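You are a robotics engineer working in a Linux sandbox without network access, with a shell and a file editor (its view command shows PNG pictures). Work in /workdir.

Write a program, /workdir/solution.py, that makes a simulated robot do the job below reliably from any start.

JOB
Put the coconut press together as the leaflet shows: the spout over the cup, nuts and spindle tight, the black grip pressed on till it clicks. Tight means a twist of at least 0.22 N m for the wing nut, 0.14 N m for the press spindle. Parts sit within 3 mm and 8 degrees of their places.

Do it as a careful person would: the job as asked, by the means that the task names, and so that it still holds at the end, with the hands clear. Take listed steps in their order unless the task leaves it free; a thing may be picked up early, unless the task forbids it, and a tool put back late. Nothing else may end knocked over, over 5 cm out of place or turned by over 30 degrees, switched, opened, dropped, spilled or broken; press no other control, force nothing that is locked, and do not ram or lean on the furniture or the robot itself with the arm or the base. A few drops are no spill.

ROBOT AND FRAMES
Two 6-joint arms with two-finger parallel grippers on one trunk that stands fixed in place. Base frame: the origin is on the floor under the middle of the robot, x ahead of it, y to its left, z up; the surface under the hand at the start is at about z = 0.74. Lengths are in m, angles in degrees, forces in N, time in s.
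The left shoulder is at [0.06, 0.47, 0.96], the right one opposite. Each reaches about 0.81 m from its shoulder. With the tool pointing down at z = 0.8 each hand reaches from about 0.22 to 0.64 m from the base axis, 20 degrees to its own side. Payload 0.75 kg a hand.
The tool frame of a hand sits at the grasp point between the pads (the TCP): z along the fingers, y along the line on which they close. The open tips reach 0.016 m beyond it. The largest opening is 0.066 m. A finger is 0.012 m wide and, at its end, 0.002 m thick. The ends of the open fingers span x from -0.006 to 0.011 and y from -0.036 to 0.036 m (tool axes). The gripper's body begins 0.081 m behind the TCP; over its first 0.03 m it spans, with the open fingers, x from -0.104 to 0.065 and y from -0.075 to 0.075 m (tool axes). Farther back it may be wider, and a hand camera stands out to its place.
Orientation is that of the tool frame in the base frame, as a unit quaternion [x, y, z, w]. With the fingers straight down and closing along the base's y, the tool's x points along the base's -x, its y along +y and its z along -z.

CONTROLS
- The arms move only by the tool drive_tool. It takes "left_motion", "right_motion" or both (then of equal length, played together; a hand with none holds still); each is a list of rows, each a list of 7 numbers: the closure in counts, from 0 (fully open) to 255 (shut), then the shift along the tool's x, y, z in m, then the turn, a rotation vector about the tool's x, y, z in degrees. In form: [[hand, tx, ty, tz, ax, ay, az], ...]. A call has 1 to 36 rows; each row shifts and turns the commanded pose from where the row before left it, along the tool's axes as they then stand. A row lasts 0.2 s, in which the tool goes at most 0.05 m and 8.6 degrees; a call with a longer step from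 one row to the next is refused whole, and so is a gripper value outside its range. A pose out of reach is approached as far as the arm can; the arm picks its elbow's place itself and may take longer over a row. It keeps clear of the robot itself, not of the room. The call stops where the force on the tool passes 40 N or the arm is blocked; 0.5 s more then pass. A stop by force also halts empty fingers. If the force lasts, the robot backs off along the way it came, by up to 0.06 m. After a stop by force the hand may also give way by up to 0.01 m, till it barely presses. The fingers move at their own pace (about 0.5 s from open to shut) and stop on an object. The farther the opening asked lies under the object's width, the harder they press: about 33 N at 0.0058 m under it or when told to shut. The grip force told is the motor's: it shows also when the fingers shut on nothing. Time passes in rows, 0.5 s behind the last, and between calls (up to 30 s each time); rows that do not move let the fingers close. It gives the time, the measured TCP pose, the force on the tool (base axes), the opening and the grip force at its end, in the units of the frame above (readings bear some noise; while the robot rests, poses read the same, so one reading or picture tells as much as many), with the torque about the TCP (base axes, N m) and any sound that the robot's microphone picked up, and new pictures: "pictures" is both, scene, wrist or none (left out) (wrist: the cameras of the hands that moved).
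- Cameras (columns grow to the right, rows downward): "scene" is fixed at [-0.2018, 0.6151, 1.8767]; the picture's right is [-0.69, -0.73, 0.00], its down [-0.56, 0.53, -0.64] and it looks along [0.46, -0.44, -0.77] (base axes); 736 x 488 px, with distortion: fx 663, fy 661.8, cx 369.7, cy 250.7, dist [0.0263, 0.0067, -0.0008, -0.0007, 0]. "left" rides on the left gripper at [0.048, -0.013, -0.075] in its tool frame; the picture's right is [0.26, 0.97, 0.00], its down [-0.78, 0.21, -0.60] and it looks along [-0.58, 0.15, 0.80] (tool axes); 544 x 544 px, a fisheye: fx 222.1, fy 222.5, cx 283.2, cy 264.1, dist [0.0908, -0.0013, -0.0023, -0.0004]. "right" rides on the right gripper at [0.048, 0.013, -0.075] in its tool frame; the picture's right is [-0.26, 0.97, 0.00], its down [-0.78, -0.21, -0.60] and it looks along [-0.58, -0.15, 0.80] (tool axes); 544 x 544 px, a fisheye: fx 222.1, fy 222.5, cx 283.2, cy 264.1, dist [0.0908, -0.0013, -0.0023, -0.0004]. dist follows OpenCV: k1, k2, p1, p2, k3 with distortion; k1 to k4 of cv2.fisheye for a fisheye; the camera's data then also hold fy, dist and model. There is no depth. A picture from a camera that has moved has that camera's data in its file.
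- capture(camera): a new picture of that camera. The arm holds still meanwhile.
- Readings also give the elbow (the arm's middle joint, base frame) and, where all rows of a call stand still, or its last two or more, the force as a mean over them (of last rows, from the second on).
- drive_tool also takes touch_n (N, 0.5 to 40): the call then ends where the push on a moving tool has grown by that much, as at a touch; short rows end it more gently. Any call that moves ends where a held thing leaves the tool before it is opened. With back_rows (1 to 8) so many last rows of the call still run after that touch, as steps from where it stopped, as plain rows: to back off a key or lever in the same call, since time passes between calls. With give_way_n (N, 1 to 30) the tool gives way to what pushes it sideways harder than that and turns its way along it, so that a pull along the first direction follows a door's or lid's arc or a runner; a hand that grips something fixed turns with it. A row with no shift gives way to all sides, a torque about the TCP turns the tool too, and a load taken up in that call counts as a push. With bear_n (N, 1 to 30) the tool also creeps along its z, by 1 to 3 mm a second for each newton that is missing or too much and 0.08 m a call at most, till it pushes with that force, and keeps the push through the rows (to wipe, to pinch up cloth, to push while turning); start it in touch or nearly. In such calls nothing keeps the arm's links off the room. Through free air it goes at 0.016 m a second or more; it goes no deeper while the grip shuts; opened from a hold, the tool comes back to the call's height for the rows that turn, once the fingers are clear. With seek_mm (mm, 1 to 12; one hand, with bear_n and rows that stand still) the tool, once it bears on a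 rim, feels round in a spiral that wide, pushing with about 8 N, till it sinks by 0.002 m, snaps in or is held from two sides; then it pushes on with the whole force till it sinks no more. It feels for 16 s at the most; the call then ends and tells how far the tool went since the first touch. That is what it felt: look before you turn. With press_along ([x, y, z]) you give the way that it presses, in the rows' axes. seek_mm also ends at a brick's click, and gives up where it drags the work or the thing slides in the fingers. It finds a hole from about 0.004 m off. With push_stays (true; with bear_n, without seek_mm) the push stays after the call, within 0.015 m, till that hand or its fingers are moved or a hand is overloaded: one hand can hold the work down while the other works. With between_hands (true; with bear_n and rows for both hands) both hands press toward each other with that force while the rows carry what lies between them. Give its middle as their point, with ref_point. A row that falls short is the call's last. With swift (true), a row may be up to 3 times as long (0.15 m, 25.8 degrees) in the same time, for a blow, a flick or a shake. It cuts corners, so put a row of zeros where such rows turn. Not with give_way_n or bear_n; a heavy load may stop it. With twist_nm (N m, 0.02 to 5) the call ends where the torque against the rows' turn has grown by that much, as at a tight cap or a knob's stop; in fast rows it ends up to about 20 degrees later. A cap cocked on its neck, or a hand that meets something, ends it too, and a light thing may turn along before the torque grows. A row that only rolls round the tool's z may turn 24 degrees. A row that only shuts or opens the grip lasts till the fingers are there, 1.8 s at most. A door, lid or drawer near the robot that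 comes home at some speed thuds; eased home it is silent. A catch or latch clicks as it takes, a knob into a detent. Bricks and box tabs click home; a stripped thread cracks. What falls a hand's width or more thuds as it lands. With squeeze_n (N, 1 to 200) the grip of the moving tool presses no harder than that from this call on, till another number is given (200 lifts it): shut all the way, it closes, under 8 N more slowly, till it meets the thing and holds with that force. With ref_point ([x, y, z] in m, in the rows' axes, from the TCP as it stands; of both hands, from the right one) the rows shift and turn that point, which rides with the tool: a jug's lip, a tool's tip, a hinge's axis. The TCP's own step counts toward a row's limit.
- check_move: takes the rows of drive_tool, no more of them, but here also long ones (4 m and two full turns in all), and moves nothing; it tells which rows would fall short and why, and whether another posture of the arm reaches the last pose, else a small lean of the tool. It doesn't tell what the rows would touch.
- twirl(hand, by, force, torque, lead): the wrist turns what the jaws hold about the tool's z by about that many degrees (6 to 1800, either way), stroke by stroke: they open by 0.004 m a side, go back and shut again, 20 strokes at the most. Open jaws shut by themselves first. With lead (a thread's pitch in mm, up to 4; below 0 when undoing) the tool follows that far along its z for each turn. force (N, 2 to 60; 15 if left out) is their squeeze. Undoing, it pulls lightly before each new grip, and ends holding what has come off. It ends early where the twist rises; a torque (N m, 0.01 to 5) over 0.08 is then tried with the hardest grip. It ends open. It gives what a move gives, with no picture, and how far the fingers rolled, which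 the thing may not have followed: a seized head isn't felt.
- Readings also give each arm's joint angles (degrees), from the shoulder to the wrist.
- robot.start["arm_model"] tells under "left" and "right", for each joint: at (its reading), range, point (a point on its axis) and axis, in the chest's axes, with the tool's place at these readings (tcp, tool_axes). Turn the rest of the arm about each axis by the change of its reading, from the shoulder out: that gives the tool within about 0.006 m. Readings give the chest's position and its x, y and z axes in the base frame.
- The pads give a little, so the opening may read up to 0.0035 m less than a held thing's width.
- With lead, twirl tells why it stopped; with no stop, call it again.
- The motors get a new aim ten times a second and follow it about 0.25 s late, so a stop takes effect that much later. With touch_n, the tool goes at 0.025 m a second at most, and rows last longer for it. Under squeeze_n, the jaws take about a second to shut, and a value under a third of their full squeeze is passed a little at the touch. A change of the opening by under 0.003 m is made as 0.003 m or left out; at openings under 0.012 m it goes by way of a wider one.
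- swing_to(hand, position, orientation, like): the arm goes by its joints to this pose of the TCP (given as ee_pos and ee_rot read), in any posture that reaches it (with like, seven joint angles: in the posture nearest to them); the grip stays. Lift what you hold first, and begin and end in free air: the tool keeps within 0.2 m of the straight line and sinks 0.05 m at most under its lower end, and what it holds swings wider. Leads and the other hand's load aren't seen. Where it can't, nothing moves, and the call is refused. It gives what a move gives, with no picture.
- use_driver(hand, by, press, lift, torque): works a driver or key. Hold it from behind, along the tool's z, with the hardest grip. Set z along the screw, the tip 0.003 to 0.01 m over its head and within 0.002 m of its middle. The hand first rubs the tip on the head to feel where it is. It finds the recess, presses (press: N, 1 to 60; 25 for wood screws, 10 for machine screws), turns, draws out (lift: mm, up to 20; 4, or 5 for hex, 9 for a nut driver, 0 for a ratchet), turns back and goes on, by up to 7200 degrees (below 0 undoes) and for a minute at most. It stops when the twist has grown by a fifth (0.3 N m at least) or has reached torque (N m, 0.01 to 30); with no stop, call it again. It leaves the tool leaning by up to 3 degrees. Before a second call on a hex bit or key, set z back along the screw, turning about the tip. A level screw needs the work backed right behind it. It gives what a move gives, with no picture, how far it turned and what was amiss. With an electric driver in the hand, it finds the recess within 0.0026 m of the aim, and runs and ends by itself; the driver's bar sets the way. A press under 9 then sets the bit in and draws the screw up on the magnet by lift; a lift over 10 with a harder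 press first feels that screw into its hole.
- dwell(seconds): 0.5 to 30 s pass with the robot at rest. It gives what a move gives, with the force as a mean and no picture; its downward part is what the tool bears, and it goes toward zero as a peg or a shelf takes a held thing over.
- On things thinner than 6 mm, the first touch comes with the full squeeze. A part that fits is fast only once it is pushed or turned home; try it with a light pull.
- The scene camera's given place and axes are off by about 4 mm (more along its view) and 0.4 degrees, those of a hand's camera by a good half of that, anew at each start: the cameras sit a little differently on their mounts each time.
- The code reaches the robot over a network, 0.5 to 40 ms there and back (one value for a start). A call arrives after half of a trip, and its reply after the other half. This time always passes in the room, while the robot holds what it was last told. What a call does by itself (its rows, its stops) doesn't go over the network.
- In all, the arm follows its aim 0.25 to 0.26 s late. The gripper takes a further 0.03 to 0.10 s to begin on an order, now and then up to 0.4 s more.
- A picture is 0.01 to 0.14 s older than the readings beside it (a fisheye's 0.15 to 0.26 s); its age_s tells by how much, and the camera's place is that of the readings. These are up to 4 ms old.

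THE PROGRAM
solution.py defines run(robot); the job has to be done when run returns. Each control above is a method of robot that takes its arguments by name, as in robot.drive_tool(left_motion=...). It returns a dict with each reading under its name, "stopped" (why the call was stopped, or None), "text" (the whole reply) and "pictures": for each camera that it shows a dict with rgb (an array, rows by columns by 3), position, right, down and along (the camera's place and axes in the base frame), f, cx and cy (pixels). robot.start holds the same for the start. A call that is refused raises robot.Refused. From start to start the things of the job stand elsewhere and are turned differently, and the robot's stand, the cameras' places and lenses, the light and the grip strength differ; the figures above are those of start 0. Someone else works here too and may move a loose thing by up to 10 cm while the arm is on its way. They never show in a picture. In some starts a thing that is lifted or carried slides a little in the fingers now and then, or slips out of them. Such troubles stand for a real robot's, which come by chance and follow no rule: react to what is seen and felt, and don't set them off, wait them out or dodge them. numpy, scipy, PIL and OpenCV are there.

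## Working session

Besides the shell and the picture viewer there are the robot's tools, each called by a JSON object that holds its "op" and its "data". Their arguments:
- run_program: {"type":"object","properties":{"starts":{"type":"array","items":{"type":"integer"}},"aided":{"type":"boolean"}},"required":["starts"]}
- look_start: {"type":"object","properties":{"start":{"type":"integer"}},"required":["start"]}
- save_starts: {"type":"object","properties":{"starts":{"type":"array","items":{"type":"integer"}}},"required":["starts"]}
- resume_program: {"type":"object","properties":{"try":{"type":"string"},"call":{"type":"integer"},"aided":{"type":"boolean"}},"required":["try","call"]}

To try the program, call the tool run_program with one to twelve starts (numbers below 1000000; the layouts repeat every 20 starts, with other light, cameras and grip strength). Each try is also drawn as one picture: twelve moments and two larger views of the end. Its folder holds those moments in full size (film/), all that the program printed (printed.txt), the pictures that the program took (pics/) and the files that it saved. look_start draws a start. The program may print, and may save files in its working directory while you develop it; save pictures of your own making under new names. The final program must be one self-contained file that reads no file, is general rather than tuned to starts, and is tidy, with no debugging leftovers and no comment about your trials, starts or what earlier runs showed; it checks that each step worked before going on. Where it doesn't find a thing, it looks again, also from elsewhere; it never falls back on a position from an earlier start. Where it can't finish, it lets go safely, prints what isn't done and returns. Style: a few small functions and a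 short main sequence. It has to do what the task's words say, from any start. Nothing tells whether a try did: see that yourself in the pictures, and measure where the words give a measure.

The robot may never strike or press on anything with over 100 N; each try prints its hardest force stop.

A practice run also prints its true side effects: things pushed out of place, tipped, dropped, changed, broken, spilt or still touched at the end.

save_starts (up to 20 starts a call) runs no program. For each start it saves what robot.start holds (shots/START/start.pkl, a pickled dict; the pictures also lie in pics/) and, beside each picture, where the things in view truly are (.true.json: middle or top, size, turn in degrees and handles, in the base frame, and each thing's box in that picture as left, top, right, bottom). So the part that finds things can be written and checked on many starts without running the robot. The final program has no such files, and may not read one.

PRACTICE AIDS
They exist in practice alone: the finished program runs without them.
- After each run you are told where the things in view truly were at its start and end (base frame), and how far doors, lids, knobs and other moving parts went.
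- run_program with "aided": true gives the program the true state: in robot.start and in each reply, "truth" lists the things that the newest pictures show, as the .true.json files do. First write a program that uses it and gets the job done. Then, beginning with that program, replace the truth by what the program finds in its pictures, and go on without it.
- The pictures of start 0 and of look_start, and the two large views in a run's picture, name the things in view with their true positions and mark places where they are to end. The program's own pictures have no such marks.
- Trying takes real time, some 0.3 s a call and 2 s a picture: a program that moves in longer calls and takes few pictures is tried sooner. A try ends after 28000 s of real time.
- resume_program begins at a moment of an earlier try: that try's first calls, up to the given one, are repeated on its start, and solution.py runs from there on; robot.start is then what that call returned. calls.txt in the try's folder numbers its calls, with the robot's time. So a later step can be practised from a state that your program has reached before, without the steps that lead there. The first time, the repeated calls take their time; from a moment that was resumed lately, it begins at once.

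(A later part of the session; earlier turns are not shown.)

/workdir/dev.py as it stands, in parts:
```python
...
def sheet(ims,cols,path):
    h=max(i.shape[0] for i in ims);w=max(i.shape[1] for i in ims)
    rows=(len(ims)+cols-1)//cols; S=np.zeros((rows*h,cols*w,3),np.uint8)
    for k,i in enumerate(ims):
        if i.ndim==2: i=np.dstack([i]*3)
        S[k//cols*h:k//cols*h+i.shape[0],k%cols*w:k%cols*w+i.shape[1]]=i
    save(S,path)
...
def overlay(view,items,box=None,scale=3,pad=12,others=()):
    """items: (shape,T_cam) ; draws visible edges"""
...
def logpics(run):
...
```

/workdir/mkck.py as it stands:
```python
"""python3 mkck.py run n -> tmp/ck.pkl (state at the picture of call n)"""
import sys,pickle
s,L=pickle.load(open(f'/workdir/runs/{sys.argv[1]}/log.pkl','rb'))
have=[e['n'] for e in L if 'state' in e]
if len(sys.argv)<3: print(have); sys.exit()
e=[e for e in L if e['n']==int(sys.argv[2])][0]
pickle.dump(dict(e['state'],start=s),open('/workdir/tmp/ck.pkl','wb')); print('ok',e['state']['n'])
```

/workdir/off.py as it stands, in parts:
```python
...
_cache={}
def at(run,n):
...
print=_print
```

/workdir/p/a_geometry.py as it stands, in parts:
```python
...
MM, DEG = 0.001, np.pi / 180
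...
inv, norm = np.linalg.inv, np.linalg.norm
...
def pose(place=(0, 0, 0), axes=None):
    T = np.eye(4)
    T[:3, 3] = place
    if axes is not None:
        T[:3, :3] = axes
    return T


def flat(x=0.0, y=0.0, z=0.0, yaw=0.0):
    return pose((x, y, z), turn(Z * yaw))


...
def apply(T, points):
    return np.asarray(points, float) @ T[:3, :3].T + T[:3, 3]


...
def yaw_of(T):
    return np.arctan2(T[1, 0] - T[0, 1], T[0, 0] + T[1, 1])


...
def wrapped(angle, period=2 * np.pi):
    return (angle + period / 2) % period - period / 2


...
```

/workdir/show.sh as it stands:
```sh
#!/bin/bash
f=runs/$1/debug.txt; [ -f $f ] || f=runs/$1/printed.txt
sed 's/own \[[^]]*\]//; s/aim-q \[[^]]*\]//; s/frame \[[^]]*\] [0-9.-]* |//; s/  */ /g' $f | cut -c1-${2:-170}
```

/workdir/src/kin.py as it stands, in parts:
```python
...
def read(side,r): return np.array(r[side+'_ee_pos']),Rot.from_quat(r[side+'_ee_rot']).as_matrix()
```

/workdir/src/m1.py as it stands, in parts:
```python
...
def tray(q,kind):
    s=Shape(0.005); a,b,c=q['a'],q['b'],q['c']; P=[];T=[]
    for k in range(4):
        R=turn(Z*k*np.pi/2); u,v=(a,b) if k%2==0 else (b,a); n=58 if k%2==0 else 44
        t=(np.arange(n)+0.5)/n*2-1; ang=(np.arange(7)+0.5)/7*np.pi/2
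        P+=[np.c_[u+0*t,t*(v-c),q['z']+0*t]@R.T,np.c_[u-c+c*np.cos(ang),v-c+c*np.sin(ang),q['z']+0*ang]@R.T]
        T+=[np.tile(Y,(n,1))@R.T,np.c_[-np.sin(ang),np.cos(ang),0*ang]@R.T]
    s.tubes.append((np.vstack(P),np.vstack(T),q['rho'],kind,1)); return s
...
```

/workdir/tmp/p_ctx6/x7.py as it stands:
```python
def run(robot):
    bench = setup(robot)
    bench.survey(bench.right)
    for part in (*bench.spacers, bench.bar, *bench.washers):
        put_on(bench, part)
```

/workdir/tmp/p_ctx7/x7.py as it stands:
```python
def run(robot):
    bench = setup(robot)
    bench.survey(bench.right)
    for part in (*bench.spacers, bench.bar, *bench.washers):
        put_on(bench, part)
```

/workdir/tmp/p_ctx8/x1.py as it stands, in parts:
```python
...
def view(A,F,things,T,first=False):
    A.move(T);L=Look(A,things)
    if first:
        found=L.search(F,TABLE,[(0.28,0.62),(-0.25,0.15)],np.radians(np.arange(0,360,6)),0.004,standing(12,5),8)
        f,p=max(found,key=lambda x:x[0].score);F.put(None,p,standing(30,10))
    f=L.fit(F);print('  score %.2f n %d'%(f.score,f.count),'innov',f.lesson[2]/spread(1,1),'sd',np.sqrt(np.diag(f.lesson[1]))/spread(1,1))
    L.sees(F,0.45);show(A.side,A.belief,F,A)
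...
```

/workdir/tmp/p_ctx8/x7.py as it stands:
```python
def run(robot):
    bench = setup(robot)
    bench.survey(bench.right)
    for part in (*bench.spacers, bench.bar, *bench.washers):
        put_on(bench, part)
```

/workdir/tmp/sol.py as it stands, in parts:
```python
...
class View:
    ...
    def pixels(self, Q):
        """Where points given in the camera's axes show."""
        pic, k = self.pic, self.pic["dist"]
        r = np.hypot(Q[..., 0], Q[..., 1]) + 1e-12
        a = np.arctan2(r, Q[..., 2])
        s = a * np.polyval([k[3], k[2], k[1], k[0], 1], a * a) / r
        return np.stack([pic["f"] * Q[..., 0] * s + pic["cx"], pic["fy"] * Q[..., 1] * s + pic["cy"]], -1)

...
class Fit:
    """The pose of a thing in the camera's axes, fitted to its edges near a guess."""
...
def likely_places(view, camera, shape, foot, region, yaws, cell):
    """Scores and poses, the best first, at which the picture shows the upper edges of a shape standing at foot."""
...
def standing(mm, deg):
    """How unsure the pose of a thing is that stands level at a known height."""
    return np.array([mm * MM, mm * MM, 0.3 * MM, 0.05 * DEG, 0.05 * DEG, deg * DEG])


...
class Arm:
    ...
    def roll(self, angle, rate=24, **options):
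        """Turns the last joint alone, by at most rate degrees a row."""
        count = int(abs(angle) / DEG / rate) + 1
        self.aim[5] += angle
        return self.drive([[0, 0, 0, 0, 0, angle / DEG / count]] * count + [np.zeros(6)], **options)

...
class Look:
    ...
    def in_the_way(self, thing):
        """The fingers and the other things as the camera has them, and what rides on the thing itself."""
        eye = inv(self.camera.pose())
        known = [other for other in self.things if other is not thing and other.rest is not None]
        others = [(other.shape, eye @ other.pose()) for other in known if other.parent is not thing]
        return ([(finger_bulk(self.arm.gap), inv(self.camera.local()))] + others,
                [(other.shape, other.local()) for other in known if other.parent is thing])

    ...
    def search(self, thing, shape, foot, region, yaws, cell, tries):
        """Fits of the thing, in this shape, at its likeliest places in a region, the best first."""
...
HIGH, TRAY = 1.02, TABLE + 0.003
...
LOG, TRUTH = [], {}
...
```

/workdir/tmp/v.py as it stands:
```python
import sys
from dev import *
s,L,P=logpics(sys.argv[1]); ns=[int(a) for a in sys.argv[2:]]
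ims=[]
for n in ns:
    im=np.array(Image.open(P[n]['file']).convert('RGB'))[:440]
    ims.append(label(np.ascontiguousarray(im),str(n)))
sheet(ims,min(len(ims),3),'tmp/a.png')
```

View /workdir/runs/034_start72/film.png

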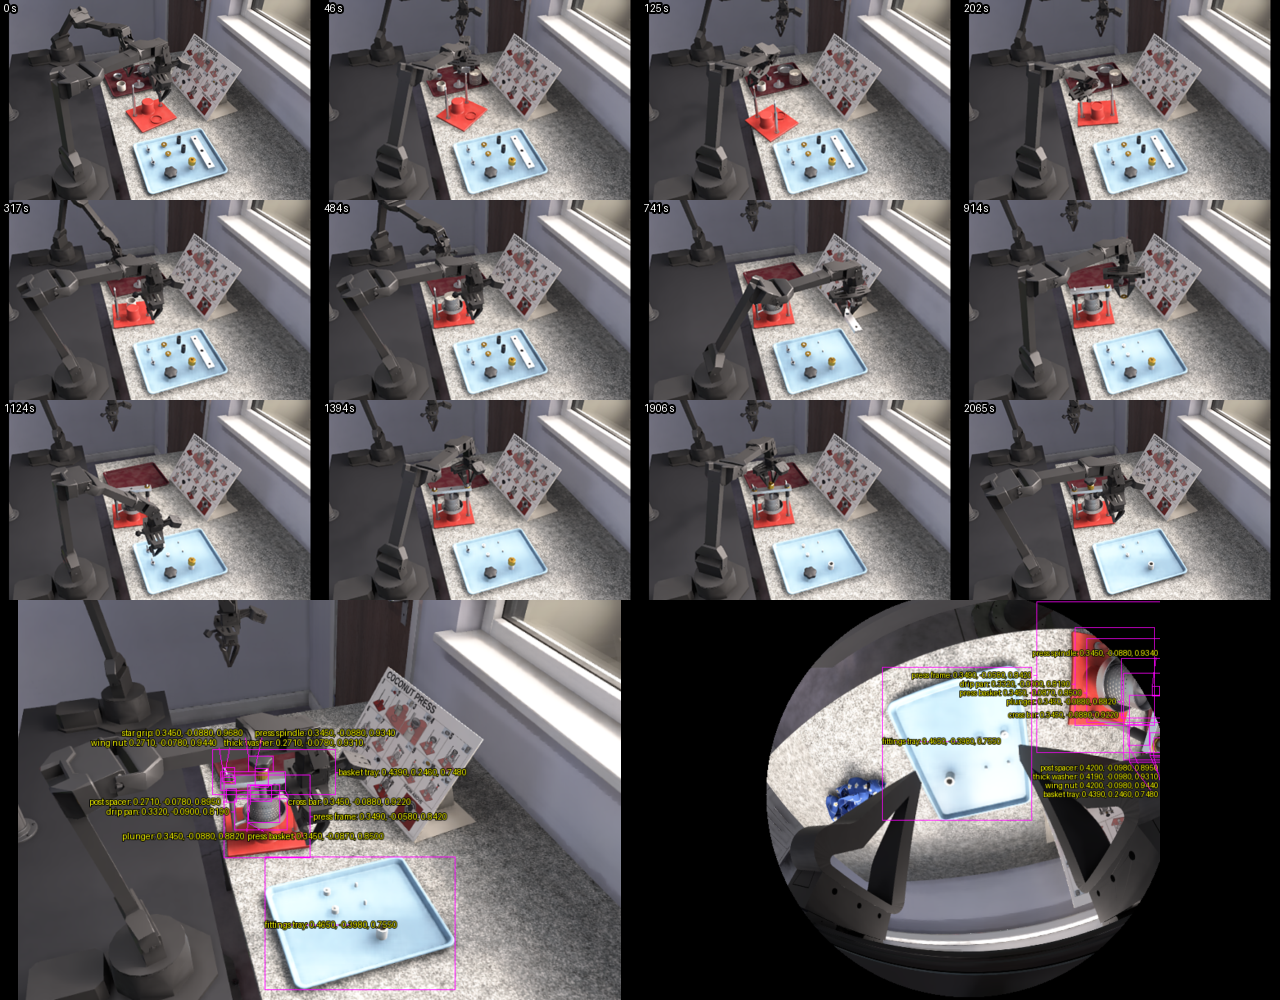

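```bash
cd /workdir && ./show.sh 034_start72 200 | grep -n "PART\|Starting\|JUMP\|RETRY\|left at\|CHECK\|grip cost" | cut -c1-220
```

```text
104:CHECKPOINT drawn 134 t=231
120:PART cup
121: grip cost 0.0 lean 0 open 66 [-46.47 28.4 106.04 -1.88 44.96 -3.38] [-57.95 53.25 55.6 -1.86 70.54 37.34]
128:CHECKPOINT cup brought 156 t=276
146: left at [ 0.17 0.15 -0.56] tilt 0.2 ('TRUE', [0.356, -0.005, 0.773], -137.0, 0, [0.752, 0.794])
147:CHECKPOINT cup 173 t=300
148:PART strainer
149: grip cost 6.4 lean 0 open 66 [-32.55 20.2 124.1 -1.85 34.83 -4.54] [-57.43 51.02 55.73 -1.87 72.29 -52.29]
157:CHECKPOINT strainer brought 189 t=329
184: left at [-0.25 0.11 -0.31] tilt 0.3 ('TRUE', [0.356, -0.005, 0.792], -63.0, 0, [0.78, 0.804])
185:CHECKPOINT strainer 208 t=355
186:PART drip pan
187: grip cost 6.1 lean 20 open 26 [ -8.98 39.23 89.61 -25.52 39.25 64.2 ] [-60.15 45.94 62.87 6.02 51.59 -23.69]
194:CHECKPOINT drip pan brought 224 t=388
215: left at [-0.6 0.38 -0.76] tilt 0.1 ('TRUE', [0.332, -0.091, 0.819], -75.0, 0, [0.805, 0.833])
216:CHECKPOINT drip pan 250 t=423
217:PART basket
218: grip cost 2.7 lean 10 open 26 [-35.18 46.9 64.32 7.92 71.7 64.54] [-62.51 50.87 42.51 4.76 78.21 136.76]
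226:CHECKPOINT basket brought 266 t=454
251: left at [-0.27 0.26 0.54] tilt 0.3 ('TRUE', [0.344, -0.087, 0.85], 178.0, 0, [0.815, 0.885])
252:CHECKPOINT basket 288 t=484
253:PART plunger
254: grip cost 8.2 lean 20 open 41 [-41.71 50.89 65.68 9. 79.7 27.74] [ -60.01 45.61 51.74 -10.12 63.28 -157.3 ]
262:CHECKPOINT plunger brought 311 t=532
292: left at [-0.19 -0.89 1.1 ] tilt 0.8 ('TRUE', [0.344, -0.088, 0.882], 87.0, 0, [0.863, 0.901])
293:CHECKPOINT plunger 335 t=566
316:PART spacer
317: grip cost 3.5 lean 0 open 43 [ 20.51 37.41 89.15 -1.59 53.28 -38.95] [46.2 35.84 64.33 -1.55 79.65 54.16]
324:CHECKPOINT spacer brought 358 t=616
347: left at [-0.29 -0.34 1.26] tilt 0.8 ('TRUE', [0.42, -0.098, 0.895], -157.0, 0, [0.875, 0.915])
348:CHECKPOINT spacer 383 t=655
349:PART spacer
350: grip cost 3.5 lean 0 open 43 [13.71 35.16 93.45 -1.55 51.21 -0.77] [62.4 21.66 88.01 -1.52 70.19 -4.71]
357:CHECKPOINT spacer brought 399 t=684
378: left at [-0.42 -0.31 -1.46] tilt 0.3 ('TRUE', [0.271, -0.079, 0.895], -37.0, 0, [0.875, 0.915])
379:CHECKPOINT spacer 417 t=713
380:PART cross bar
381: grip cost 0.1 lean 0 open 54 [ 8.95 48.15 72.58 -1.54 59.12 -81.04] [53.48 26.3 76.81 -1.57 76.77 61.44]
388:CHECKPOINT cross bar brought 438 t=754
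409: RETRY insert
434: left at [-0.62 0.22 -0.6 ] tilt 0.4 ('TRUE', [0.345, -0.088, 0.922], 172.0, 0, [0.915, 0.929])
435:CHECKPOINT cross bar 474 t=804
436:PART washer
437: grip cost 12.0 lean 0 open 50 [ 16.36 27.79 111.87 -1.47 40.19 -43.21] [46.36 35. 60.41 -1.55 84.45 54.25]
444:CHECKPOINT washer brought 490 t=837
464: left at [-0.87 -0.3 1.14] tilt 0.3 ('TRUE', [0.419, -0.098, 0.931], -157.0, 0, [0.929, 0.933])
465:CHECKPOINT washer 505 t=858
466:PART washer
467: grip cost 12.5 lean 0 open 50 [ 23.95 30.07 107.38 -1.55 42.46 -50.58] [61.87 19.66 85.71 -1.47 74.46 69.61]
474:CHECKPOINT washer brought 520 t=891
487:Starting over: the washer is not in the hand as it should be
504: grip cost 12.5 lean 0 open 50 [ 23.62 29.7 107.98 -1.49 42.14 -81. ] [61.96 19.61 85.76 -1.54 74.48 69.76]
511:CHECKPOINT washer brought 568 t=991
523:Starting over: the washer is not in the hand as it should be
539: grip cost 12.5 lean 0 open 50 [ 23.54 29.65 108.03 -1.46 42.11 -66.15] [61.93 19.61 85.72 -1.54 74.5 69.71]
546:CHECKPOINT washer brought 618 t=1095
569: left at [-0.06 -0.22 -0.48] tilt 0.3 ('TRUE', [0.271, -0.079, 0.931], 172.0, 0, [0.929, 0.933])
570:CHECKPOINT washer 635 t=1118
571:PART wing nut
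572: grip cost 1.9 lean 0 open 64 [ 15.55 17.69 130.69 -1.27 31.34 15.06] [46.59 34.39 58.03 -1.48 87.45 9.25]
579:CHECKPOINT wing nut brought 650 t=1145
692: left at [-0.13 -0.24 -0.29] tilt 0.5 ('TRUE', [0.42, -0.098, 0.944], -79.0, 0, [0.933, 0.955])
693:CHECKPOINT wing nut 789 t=1432
694:PART wing nut
695: grip cost 4.0 lean 0 open 64 [ 27.7 20.57 125.13 -1.26 34.04 27.89] [62.17 18.57 83.63 -1.48 77.64 9.86]
702:CHECKPOINT wing nut brought 805 t=1461
812: left at [ 0.26 -0.09 -1.13] tilt 0.2 ('TRUE', [0.271, -0.078, 0.944], -66.0, 0, [0.933, 0.955])
813:CHECKPOINT wing nut 942 t=1746
814:PART spindle
815: grip cost 0.0 lean 0 open 53 [ 2.16 31.42 97.56 -1.47 50.99 -42.49] [53.87 25.25 74.58 -1.5 80.06 1.76]
823:CHECKPOINT spindle brought 959 t=1776
915: left at [-0.24 -0.52 1.58] tilt 0.2 ('TRUE', [0.345, -0.088, 0.934], -82.0, 0, [0.904, 0.964])
916:CHECKPOINT spindle 1054 t=1984
917:PART star grip
918: grip cost 0.0 lean 0 open 66 [ 0.91 21.95 120.93 -1.51 36.93 0.53] [53.84 24.84 69.12 -1.49 85.92 1.68]
926:CHECKPOINT star grip brought 1074 t=2019
961: left at [0.37 0.08 1. ] tilt 0.6 ('TRUE', [0.345, -0.088, 0.968], -38.0, 0, [0.953, 0.982])
962:CHECKPOINT star grip 1102 t=2058
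```

```bash
cd /workdir && ./show.sh 034_start72 220 | sed -n '104,120p;186,216p'; python3 tmp/v.py 034_start72 140 212 215 221 223 225
```

```text
CHECKPOINT drawn 134 t=231
 #138 sees frame True 0.68/1.00 moved [-0.02 0.02 -0. ] | err [-2. 2. 0.] tilt 0.0 true 0
 spot drip pan 0 [516.09 306.99] 157 0.49 88.6 True
 spot drip pan 0 [516.07 307. ] 112 0.49 87.0 True
 spot drip pan 0 [516.08 306.99] 72 0.47 86.3 True
 spot drip pan 0 [516.09 306.98] 24 0.45 84.9 True
 spot drip pan 0 [516.08 307. ] -70 0.44 84.4 True
 spot drip pan 0 [516.05 306.99] -111 0.44 84.0 True
 spot basket 0 [541.85 184.58] 0 0.57 69.6 True
 spot plunger 0 [439.69 180.4 ] -0 0.80 53.3 True
 spot strainer 0 [337.34 289.33] -0 0.65 57.0 True
 spot strainer 0 [576.89 164.4 ] 0 0.49 4.6 False
 spot strainer 0 [330.18 170.57] 0 0.42 40.8 True
 spot cup 0 [343.59 284.81] -0 0.72 55.3 False
 spot cup 0 [336.94 173.9 ] 0 0.66 64.0 True
 spot cup 0 [548.07 165.07] -0 0.43 6.0 False
PART cup
PART drip pan
 grip cost 6.1 lean 20 open 26 [ -8.98 39.23 89.61 -25.52 39.25 64.2 ] [-60.15 45.94 62.87 6.02 51.59 -23.69]
 #212 sees drip pan True 0.58/0.89 moved [ 0.3 0.27 -0.03] | err [ 9.4 4.3 -0. ] tilt 0.0 true 0
 #214 sees drip pan True 0.60/0.79 moved [ 0.46 -0.05 -0.02] | err [ 9.9 4.2 -0.1] tilt 0.0 true 0
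#218 shut: tcp [558.38 335.67 777.6 ] gap 1.5 F [-2.3 -0.7 1.2] T [ 0.04 0.1 -0.02] miss [ 0.47 -1.64 -0.09] [ 0.07 -0.22 -0.13]
 #220 sees drip pan True 0.49/0.76 moved [-1.23 1.8 -0.91] | err [9.9 3. 1.2] tilt 1.0 true 1
 #223 sees drip pan True 0.32/0.77 moved [-0.07 0.02 -0.03] | err [9.7 5.9 2.3] tilt 0.9 true 1
 #223 sees frame True 0.85/0.09 moved [-0.09 -0.75 -0.36] | err [-2.6 1.3 -0.1] tilt 0.1 true 0
CHECKPOINT drip pan brought 224 t=388
 #225 sees drip pan True 0.31/0.77 moved [ 0.02 0. -0.06] | err [9.4 5.8 1.4] tilt 0.6 true 1
 #225 sees frame True 0.62/0.16 moved [-0.17 0.74 0.22] | err [-2.8 2.1 0.1] tilt 0.1 true 0
 #227 sees drip pan True 0.31/0.77 moved [ 0.03 -0.02 -0.02] | err [10.1 5.3 0.1] tilt 0.1 true 0
 #227 sees frame True 0.62/0.15 moved [ 0.09 -0.34 0.04] | err [-2.7 1.7 0.2] tilt 0.0 true 0
 hover [-0.52 0. 10.53] tilt 0.5
 sink [-0.52 0. 10.53] [ 0.3 -0.9 -3.1]
 sink [ 0.35 -1.45 13.53] [-1. 0.7 -2.3]
 sink [ 0.89 -1.24 15.19] [-2.4 4.1 -1.1]
 sink [ 0.35 -0.47 13.31] [ 0.5 0.2 -0.6]
 sink [ 0.09 0.28 10.59] [-1.8 2.9 -1. ]
 sink [ 0.57 -1.12 7.9 ] [ 2.5 -3.7 -2.2]
 sink [-0.76 0.33 4.15] [-1.9 2.4 -2.1]
 sink [ 0.59 -2.47 5.99] [ 0. -0.5 -0.8]
 sink [-0.17 -1.11 3.61] [ 0.9 0.8 -0.7]
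 sink [-0.47 0.62 0.71] [-0.5 -0.5 -0.6]
 #246 sees drip pan True 0.32/0.77 moved [0.05 0.06 0.04] | err [10.1 5.8 0.7] tilt 0.6 true 1
 #246 sees frame True 0.63/0.14 moved [-0.12 0.39 0.1 ] | err [-2.8 2.1 0.3] tilt 0.0 true 0
 down to 0.0: [-0.32 0.42 0.42] tilt 0.7 ('TRUE', [0.332, -0.091, 0.82], -75.0, 1, [0.805, 0.835])
 #249 sees frame True 0.60/0.27 moved [ 0.24 0.23 -0.13] | err [-2.6 2.3 0.1] tilt 0.1 true 0
 #249 sees drip pan True 0.43/0.81 moved [-0.61 0.39 -0.77] | err [10.2 5.9 -0.6] tilt 0.1 true 0
 left at [-0.6 0.38 -0.76] tilt 0.1 ('TRUE', [0.332, -0.091, 0.819], -75.0, 0, [0.805, 0.833])
CHECKPOINT drip pan 250 t=423Traceback (most recent call last):
  File "/workdir/tmp/v.py", line 6, in <module>
    im=np.array(Image.open(P[n]['file']).convert('RGB'))[:440]
                           ~^^^
KeyError: 215
```

```bash
cd /workdir && python3 mkck.py 034_start72 | cut -c1-300; python3 tmp/v.py 034_start72 141 212 214 220 223 249 || python3 tmp/v.py 034_start72 140 212 214 220 223 249
```

```text
[4, 6, 8, 10, 13, 25, 29, 42, 45, 58, 62, 75, 78, 90, 94, 106, 111, 120, 123, 134, 138, 140, 144, 146, 152, 155, 157, 159, 169, 172, 177, 179, 185, 188, 190, 192, 201, 204, 207, 212, 214, 220, 223, 225, 227, 246, 249, 254, 256, 262, 265, 267, 269, 279, 284, 287, 292, 294, 306, 310, 312, 314, 327, 33Traceback (most recent call last):
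  File "/workdir/tmp/v.py", line 6, in <module>
    im=np.array(Image.open(P[n]['file']).convert('RGB'))[:440]
                           ~^^^
KeyError: 141
```

View /workdir/tmp/a.png

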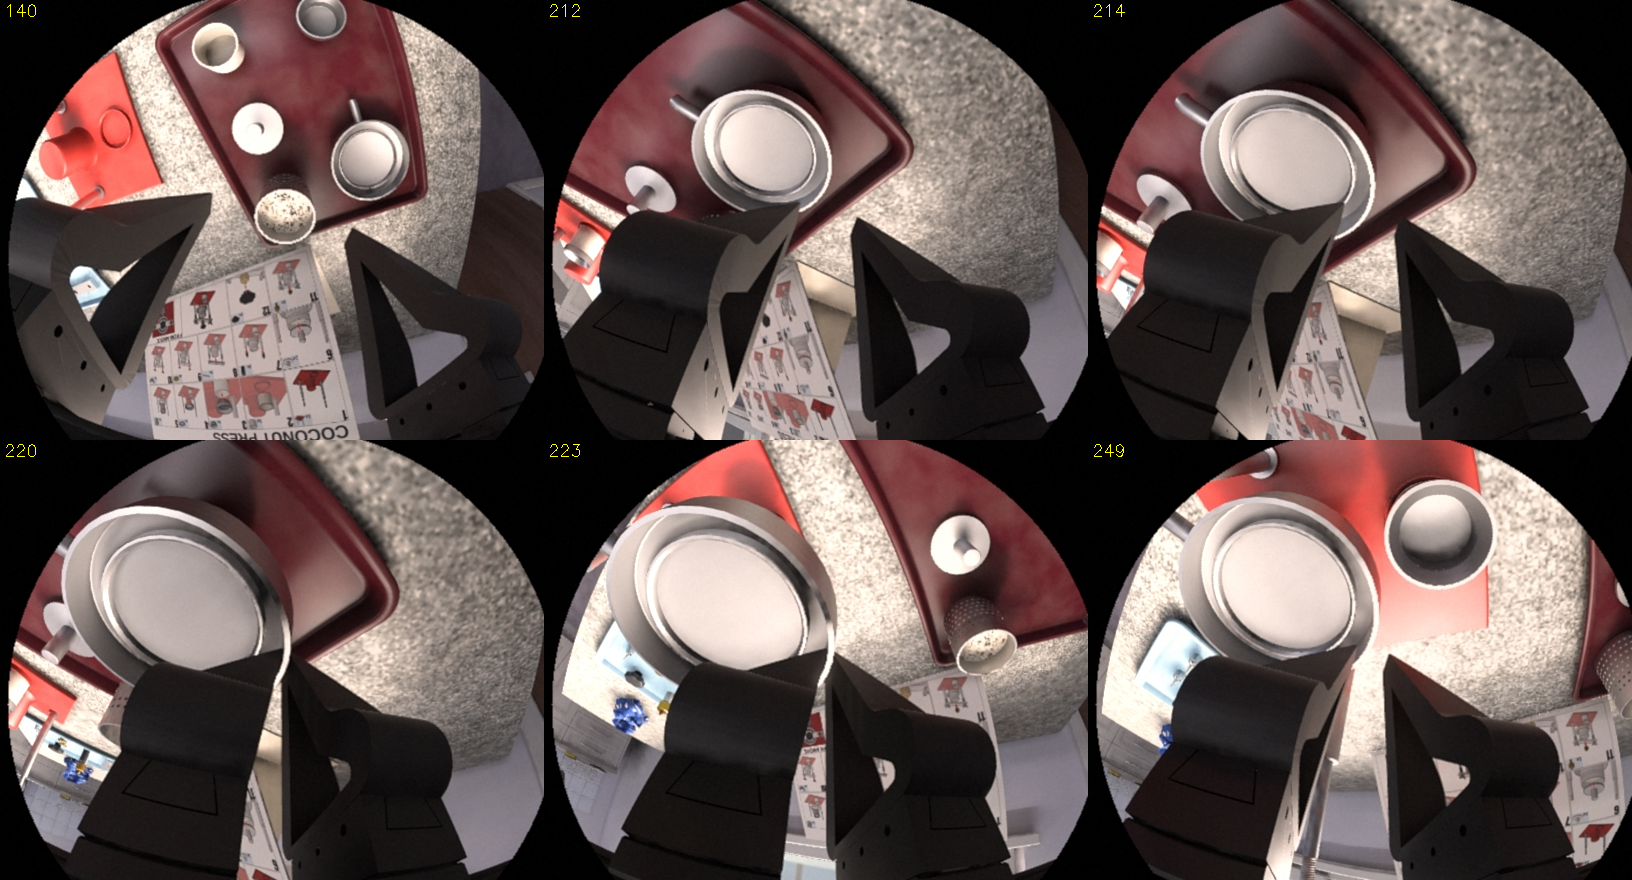

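```bash
cd /workdir && cat > tmp/sp1.py <<'E'
from off import *
b,look=at('034_start72',140)
pan=b.pan; tray=b.trays[b.left][:2,3]
region=[(tray[0]-.16,tray[0]+.16),(tray[1]-.13,tray[1]+.13)]
pl=likely_places(look.view,look.camera.pose(),pan.shape,TRAY,region,np.arange(0,2*np.pi,10*DEG),0.0015)
for s,T in pl[:10]: print('%.3f'%s,T[:2,3]*1e3,'%.0f'%(yaw_of(T)/DEG))
eye=inv(look.camera.pose()); hid=look.in_the_way(pan)
ims=[]
for yaw in range(-110,-60,5):
    place=flat(0.51607,0.307,TRAY,yaw*DEG)
    cov=np.diag(standing(2,4)**2)
    f=Fit(look.view,pan.shape,eye@place,cov,*hid)
    print(yaw,'%.0f'%(yaw_of(inv(eye)@f.T)/DEG),'%.3f'%f.score,f.support)
    if yaw==-85: ims.append(overlay(look.view,[(pan.shape,f.T)],scale=600))
sheet(ims,1,'tmp/a.png')
E
(ulimit -v 3300000; timeout 300 python3 -c "exec(open('tmp/sp1.py').read())")
```

```text
0.516 [516.5 306.5] -70
0.495 [516.5 306.5] 110
0.487 [516.5 306.5] -110
0.484 [516.5 306.5] 20
0.479 [516.5 306.5] 160
0.476 [516.5 306.5] 70
0.464 [516.5 306.5] -150
0.268 [501.5 312.5] -80
0.254 [512.  291.5] -100
0.229 [498.5 300.5] -90
-110 -110 0.431 82.44457246132121
-105 -105 0.435 83.64595534184888
-100 -101 0.436 83.97674543431681
-95 -95 0.430 82.42816854304291
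-90 -85 0.507 102.81591101036942
-85 -85 0.511 103.80700875691585
-80 -85 0.513 104.31475539422448
-75 -75 0.434 83.33527754933226
-70 -71 0.441 85.1609266697771
-65 -67 0.439 84.46886964910352
```

View /workdir/tmp/a.png

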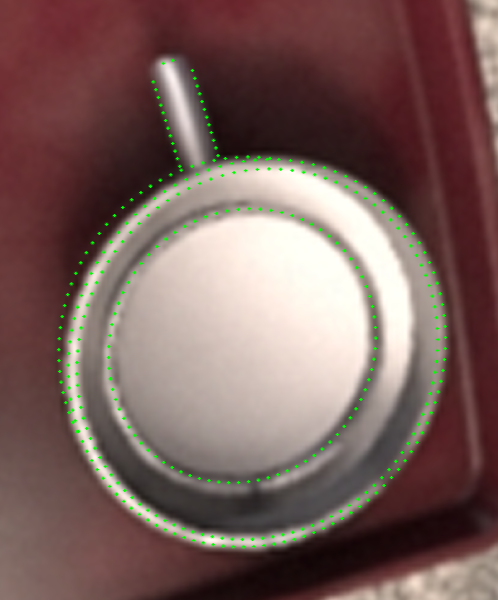

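```bash
cd /workdir; ls runs | tr '\n' ' '; cat dev.py | head -80
```

```text
002_start0 003_start0 004_start0 005_start0 006_start1 006_start2 006_start3 006_start5 006_start8 006_start9 007_start16 007_start2 007_start4 007_start8 007_start9 008_start12 008_start2 009_start12 010_start12 010_start9 011_start12 012_start12 013_start0 013_start3 014_start4 015_start4 016_start0 016_start3 017_start3 018_start3 019_start3 020_start3 021_start3 022_start3 023_start3 024_start1 024_start2 024_start5 024_start6 025_start2 026_start27 026_start28 026_start29 026_start30 026_start31 028_start32 028_start33 028_start34 028_start35 028_start36 028_start37 029_start38 029_start39 029_start60 029_start63 029_start64 029_start70 030_start0 030_start10 030_start3 030_start4 031_start70 032_start70 033_start70 034_start71 034_start72 034_start73 import numpy as np, cv2, json, pickle
from PIL import Image
def load(path):
    p=json.load(open(path[:-4]+'.json'))
    for k in ('position','right','down','along','dist'): p[k]=np.array(p[k],float)
    p['rgb']=np.array(Image.open(path).convert('RGB'))
    return p
def axes(p):
    M=np.array([p['right'],p['down'],p['along']],float).T
    u,_,vt=np.linalg.svd(M); return u@vt
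def proj_cam(p,Q):
    Q=np.asarray(Q,float); d=p['dist']
    if p['model']=='fisheye':
        r=np.hypot(Q[...,0],Q[...,1])+1e-12; th=np.arctan2(r,Q[...,2]); t2=th*th
        s=th*(1+t2*(d[0]+t2*(d[1]+t2*(d[2]+t2*d[3]))))/r
        x,y=Q[...,0]*s,Q[...,1]*s
    else:
        a,b=Q[...,0]/Q[...,2],Q[...,1]/Q[...,2]; r2=a*a+b*b
        k=1+r2*(d[0]+r2*(d[1]+r2*d[4]))
        x=a*k+2*d[2]*a*b+d[3]*(r2+2*a*a); y=b*k+d[2]*(r2+2*b*b)+2*d[3]*a*b
    return np.stack([p['f']*x+p['cx'],p['fy']*y+p['cy']],-1)
def proj(p,P): return proj_cam(p,(np.asarray(P,float)-p['position'])@axes(p))
def ray_cam(p,uv):
    uv=np.asarray(uv,float); x=(uv[...,0]-p['cx'])/p['f']; y=(uv[...,1]-p['cy'])/p['fy']; d=p['dist']
    if p['model']=='fisheye':
        rd=np.hypot(x,y)+1e-12; th=rd.copy()
        for _ in range(30):
            t2=th*th; th=rd/(1+t2*(d[0]+t2*(d[1]+t2*(d[2]+t2*d[3]))))
        return np.stack([x/rd*np.sin(th),y/rd*np.sin(th),np.cos(th)],-1)
    a,b=x,y
    for _ in range(10):
        r2=a*a+b*b;k=1+r2*(d[0]+r2*(d[1]+r2*d[4]))
        a,b=(x-2*d[2]*a*b-d[3]*(r2+2*a*a))/k,(y-d[2]*(r2+2*b*b)-2*d[3]*a*b)/k
    v=np.stack([a,b,np.ones_like(a)],-1); return v/np.linalg.norm(v,axis=-1,keepdims=True)
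def ray(p,uv): return ray_cam(p,uv)@axes(p).T
def hit(p,uv,z):
    d=ray(p,uv); return p['position']+d*((z-p['position'][2])/d[...,2])[...,None]
def virt(p,target,fov=40,n=800,up=(0,0,1)):
    a=np.asarray(target,float)-p['position']; a/=np.linalg.norm(a)
    r=np.cross(a,up); r/=np.linalg.norm(r); d=np.cross(a,r)
    t=np.tan(np.radians(fov/2))*np.linspace(-1,1,n); X,Y=np.meshgrid(t,t)
    uv=proj(p,p['position']+a+X[...,None]*r+Y[...,None]*d).astype(np.float32)
    return cv2.remap(p['rgb'],uv[...,0],uv[...,1],cv2.INTER_CUBIC)
def plane(p,o,ex,ey,w,h,s):
    X,Y=np.meshgrid(np.arange(w)*s,np.arange(h)*s)
    uv=proj(p,np.asarray(o)+X[...,None]*np.asarray(ex)+Y[...,None]*np.asarray(ey)).astype(np.float32)
    return cv2.remap(p['rgb'],uv[...,0],uv[...,1],cv2.INTER_CUBIC)
def save(im,path): Image.fromarray(np.ascontiguousarray(im)).save(path)
def sheet(ims,cols,path):
    h=max(i.shape[0] for i in ims);w=max(i.shape[1] for i in ims)
    rows=(len(ims)+cols-1)//cols; S=np.zeros((rows*h,cols*w,3),np.uint8)
    for k,i in enumerate(ims):
        if i.ndim==2: i=np.dstack([i]*3)
        S[k//cols*h:k//cols*h+i.shape[0],k%cols*w:k%cols*w+i.shape[1]]=i
    save(S,path)
def label(im,t):
    im=np.ascontiguousarray(im).copy(); cv2.putText(im,str(t),(4,16),0,0.55,(0,0,0),3); cv2.putText(im,str(t),(4,16),0,0.55,(255,255,0),1); return im
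import sys; sys.path.insert(0,'/workdir/p')
def overlay(view,items,box=None,scale=3,pad=12,others=()):
    """items: (shape,T_cam) ; draws visible edges"""
    import b_vision as vis
    pts=[]
    for sh,T in items:
        P,t,k,w,_=vis.visible_edges(view,sh,T,list(others)+[(s,U) for s,U in items if s is not sh]); pts.append(view.pixels(vis.apply(T,P)))
    allp=np.vstack(pts)
    if box is None:
        lo=np.maximum(allp.min(0)-pad,0).astype(int); hi=np.minimum(allp.max(0)+pad,543).astype(int); box=(*lo,*hi)
    x0,y0,x1,y1=box
    if scale>50: scale=scale/max(x1-x0,y1-y0)
    M=np.array([[scale,0,-x0*scale],[0,scale,-y0*scale]],float)
    im=cv2.warpAffine(view.pic['rgb'],M,(int((x1-x0)*scale),int((y1-y0)*scale)),flags=cv2.INTER_CUBIC)
    for p,c in zip(pts,[(0,255,0),(255,0,255),(0,255,255),(255,255,0)]*5):
        for q in p: cv2.circle(im,tuple(((q-[x0,y0])*scale*16).round().astype(int)),16,c,-1,cv2.LINE_AA,4)
    return im
def zoom(rgb,box,scale,gamma=1.0,grid=20):
    x0,y0,x1,y1=box
    M=np.array([[scale,0,-x0*scale],[0,scale,-y0*scale]],float)
    im=cv2.warpAffine(rgb,M,(int((x1-x0)*scale),int((y1-y0)*scale)),flags=cv2.INTER_CUBIC)
    im=(255*(im/255.)**gamma).astype(np.uint8)
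    if grid:
```

```bash
cd /workdir && cat > tmp/sp2.py <<'E'
from off import *
import off,glob
runs=sorted(os.path.basename(os.path.dirname(f)) for f in glob.glob('runs/0[23][46894]_*/log.pkl'))
runs=[r for r in runs if r[:3] in('024','026','028','029','034')]
def ridge(look,T):
    yaws=np.arange(0,360,2)*DEG
    r=np.linspace(0.058,0.075,9)
    ring=np.stack([np.outer(np.sin(yaws),r),-np.outer(np.cos(yaws),r),np.full((180,9),0.016)],-1)
    uv=look.view.pixels(apply(inv(look.camera.pose())@T,ring))
    c=look.view.at(look.view.layers,uv)
    pale=(c[...,0]-c[...,1])
    pale=(pale+np.roll(pale,1,0)+np.roll(pale,-1,0))/3
    st=pale-np.maximum(np.roll(pale,4,0),np.roll(pale,-4,0))
    return yaws,np.percentile(st/(c[...,0]+40),35,axis=1)
for run in runs:
    try:
        s,L,P=logpics(run); off._cache.clear(); off._cache[run]=(s,L,P)
        ns=[n for n in sorted(P) if P[n]['side']=='left' and 'state' in P[n]]
        # first picture after the frame is seen by the left arm, pan not yet known
        cand=[n for n in ns if P[n]['state']['things'][1][1] is None and P[n]['state']['things'][0][1] is not None]
        n=cand[-1]
        b,look=at(run,n)
        pan=b.pan; tray=b.trays[b.left][:2,3]
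        true=[t for t in TRUTH['now'] if 'pan' in t['name']][0]['yaw']
        region=[(tray[0]-.16,tray[0]+.16),(tray[1]-.13,tray[1]+.13)]
        f=look.search(pan,pan.shape,TRAY,region,np.arange(0,2*np.pi,10*DEG),0.0015,6)[0]
        eye=inv(look.camera.pose()); hid=look.in_the_way(pan)
        ys=np.arange(0,360,12); sup=[]; yy=[]
        for yaw in ys:
            g=Fit(look.view,pan.shape,eye@flat(*f.place[:3,3],yaw*DEG),np.diag(standing(1,5)**2),*hid); sup.append(g.support); yy.append(yaw_of(inv(eye)@g.T)/DEG)
        sup=np.array(sup); ok=abs(wrapped(np.array(yy)-true,360))<10
        yaws,rg=ridge(look,flat(*f.place[:3,3]))
        near=abs(wrapped(yaws/DEG-true,360))<10
        print(run,n,'true',true,'search %.0f'%(yaw_of(f.place)/DEG),'| fit true %.0f false %.0f median %.0f'%(sup[ok].max(),sup[~ok].max(),np.median(sup)),'| ridge true %.2f at %.0f false %.2f'%(rg[near].max(),wrapped(yaws[rg.argmax()])/DEG,rg[~near].max()),flush=True)
    except Exception as e: print(run,'ERR',repr(e)[:100])
E
(ulimit -v 3300000; timeout 550 python3 -c "exec(open('tmp/sp2.py').read())")
```

```text
024_start1 49 true -91.0 search -92 | fit true 105 false 87 median 83 | ridge true 0.65 at -92 false 0.05
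024_start2 132 true -89.0 search -91 | fit true 106 false 77 median 75 | ridge true 0.63 at -92 false 0.03
024_start5 93 true -90.0 search -91 | fit true 121 false 101 median 97 | ridge true 0.61 at -92 false 0.01
024_start6 46 true -84.0 search -83 | fit true 138 false 110 median 107 | ridge true 0.58 at -84 false 0.04
026_start27 130 true -94.0 search -94 | fit true 124 false 98 median 96 | ridge true 0.62 at -94 false 0.01
026_start28 129 true -82.0 search -83 | fit true 122 false 97 median 93 | ridge true 0.64 at -84 false 0.01
026_start29 180 true -93.0 search -93 | fit true 86 false 66 median 64 | ridge true 0.64 at -94 false 0.02
026_start30 62 true -101.0 search -101 | fit true 116 false 99 median 97 | ridge true 0.69 at -102 false 0.03
026_start31 50 true -86.0 search 111 | fit true 70 false 56 median 52 | ridge true 0.60 at -86 false 0.03
028_start32 129 true -85.0 search -86 | fit true 110 false 82 median 78 | ridge true 0.63 at -86 false 0.05
028_start33 79 true -83.0 search -82 | fit true 80 false 59 median 56 | ridge true 0.61 at -82 false 0.03
028_start34 61 true -92.0 search -94 | fit true 105 false 82 median 80 | ridge true 0.63 at -94 false 0.01
028_start35 110 true -94.0 search 120 | fit true 117 false 94 median 90 | ridge true 0.62 at -94 false 0.03
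028_start36 79 true -88.0 search -90 | fit true 125 false 104 median 101 | ridge true 0.60 at -90 false 0.03
028_start37 75 true -89.0 search 112 | fit true 125 false 109 median 106 | ridge true 0.60 at -90 false 0.03
029_start38 99 true -90.0 search -91 | fit true 98 false 102 median 95 | ridge true 0.65 at -92 false 0.02
029_start39 153 true -93.0 search -93 | fit true 128 false 102 median 99 | ridge true 0.62 at -94 false 0.01
029_start60 62 true -87.0 search -88 | fit true 96 false 70 median 66 | ridge true 0.61 at -88 false 0.01
029_start63 63 true -95.0 search -96 | fit true 128 false 108 median 106 | ridge true 0.62 at -98 false 0.04
029_start64 139 true -94.0 search -94 | fit true 83 false 59 median 57 | ridge true 0.60 at -94 false 0.01
029_start70 67 true -101.0 search -102 | fit true 89 false 94 median 90 | ridge true 0.68 at -102 false 0.04
034_start71 65 true -86.0 search -86 | fit true 131 false 107 median 102 | ridge true 0.68 at -88 false 0.04
034_start72 140 true -85.0 search 157 | fit true 103 false 89 median 85 | ridge true 0.64 at -86 false 0.06
034_start73 79 true -83.0 search -83 | fit true 112 false 96 median 92 | ridge true 0.66 at -84 false 0.03
```

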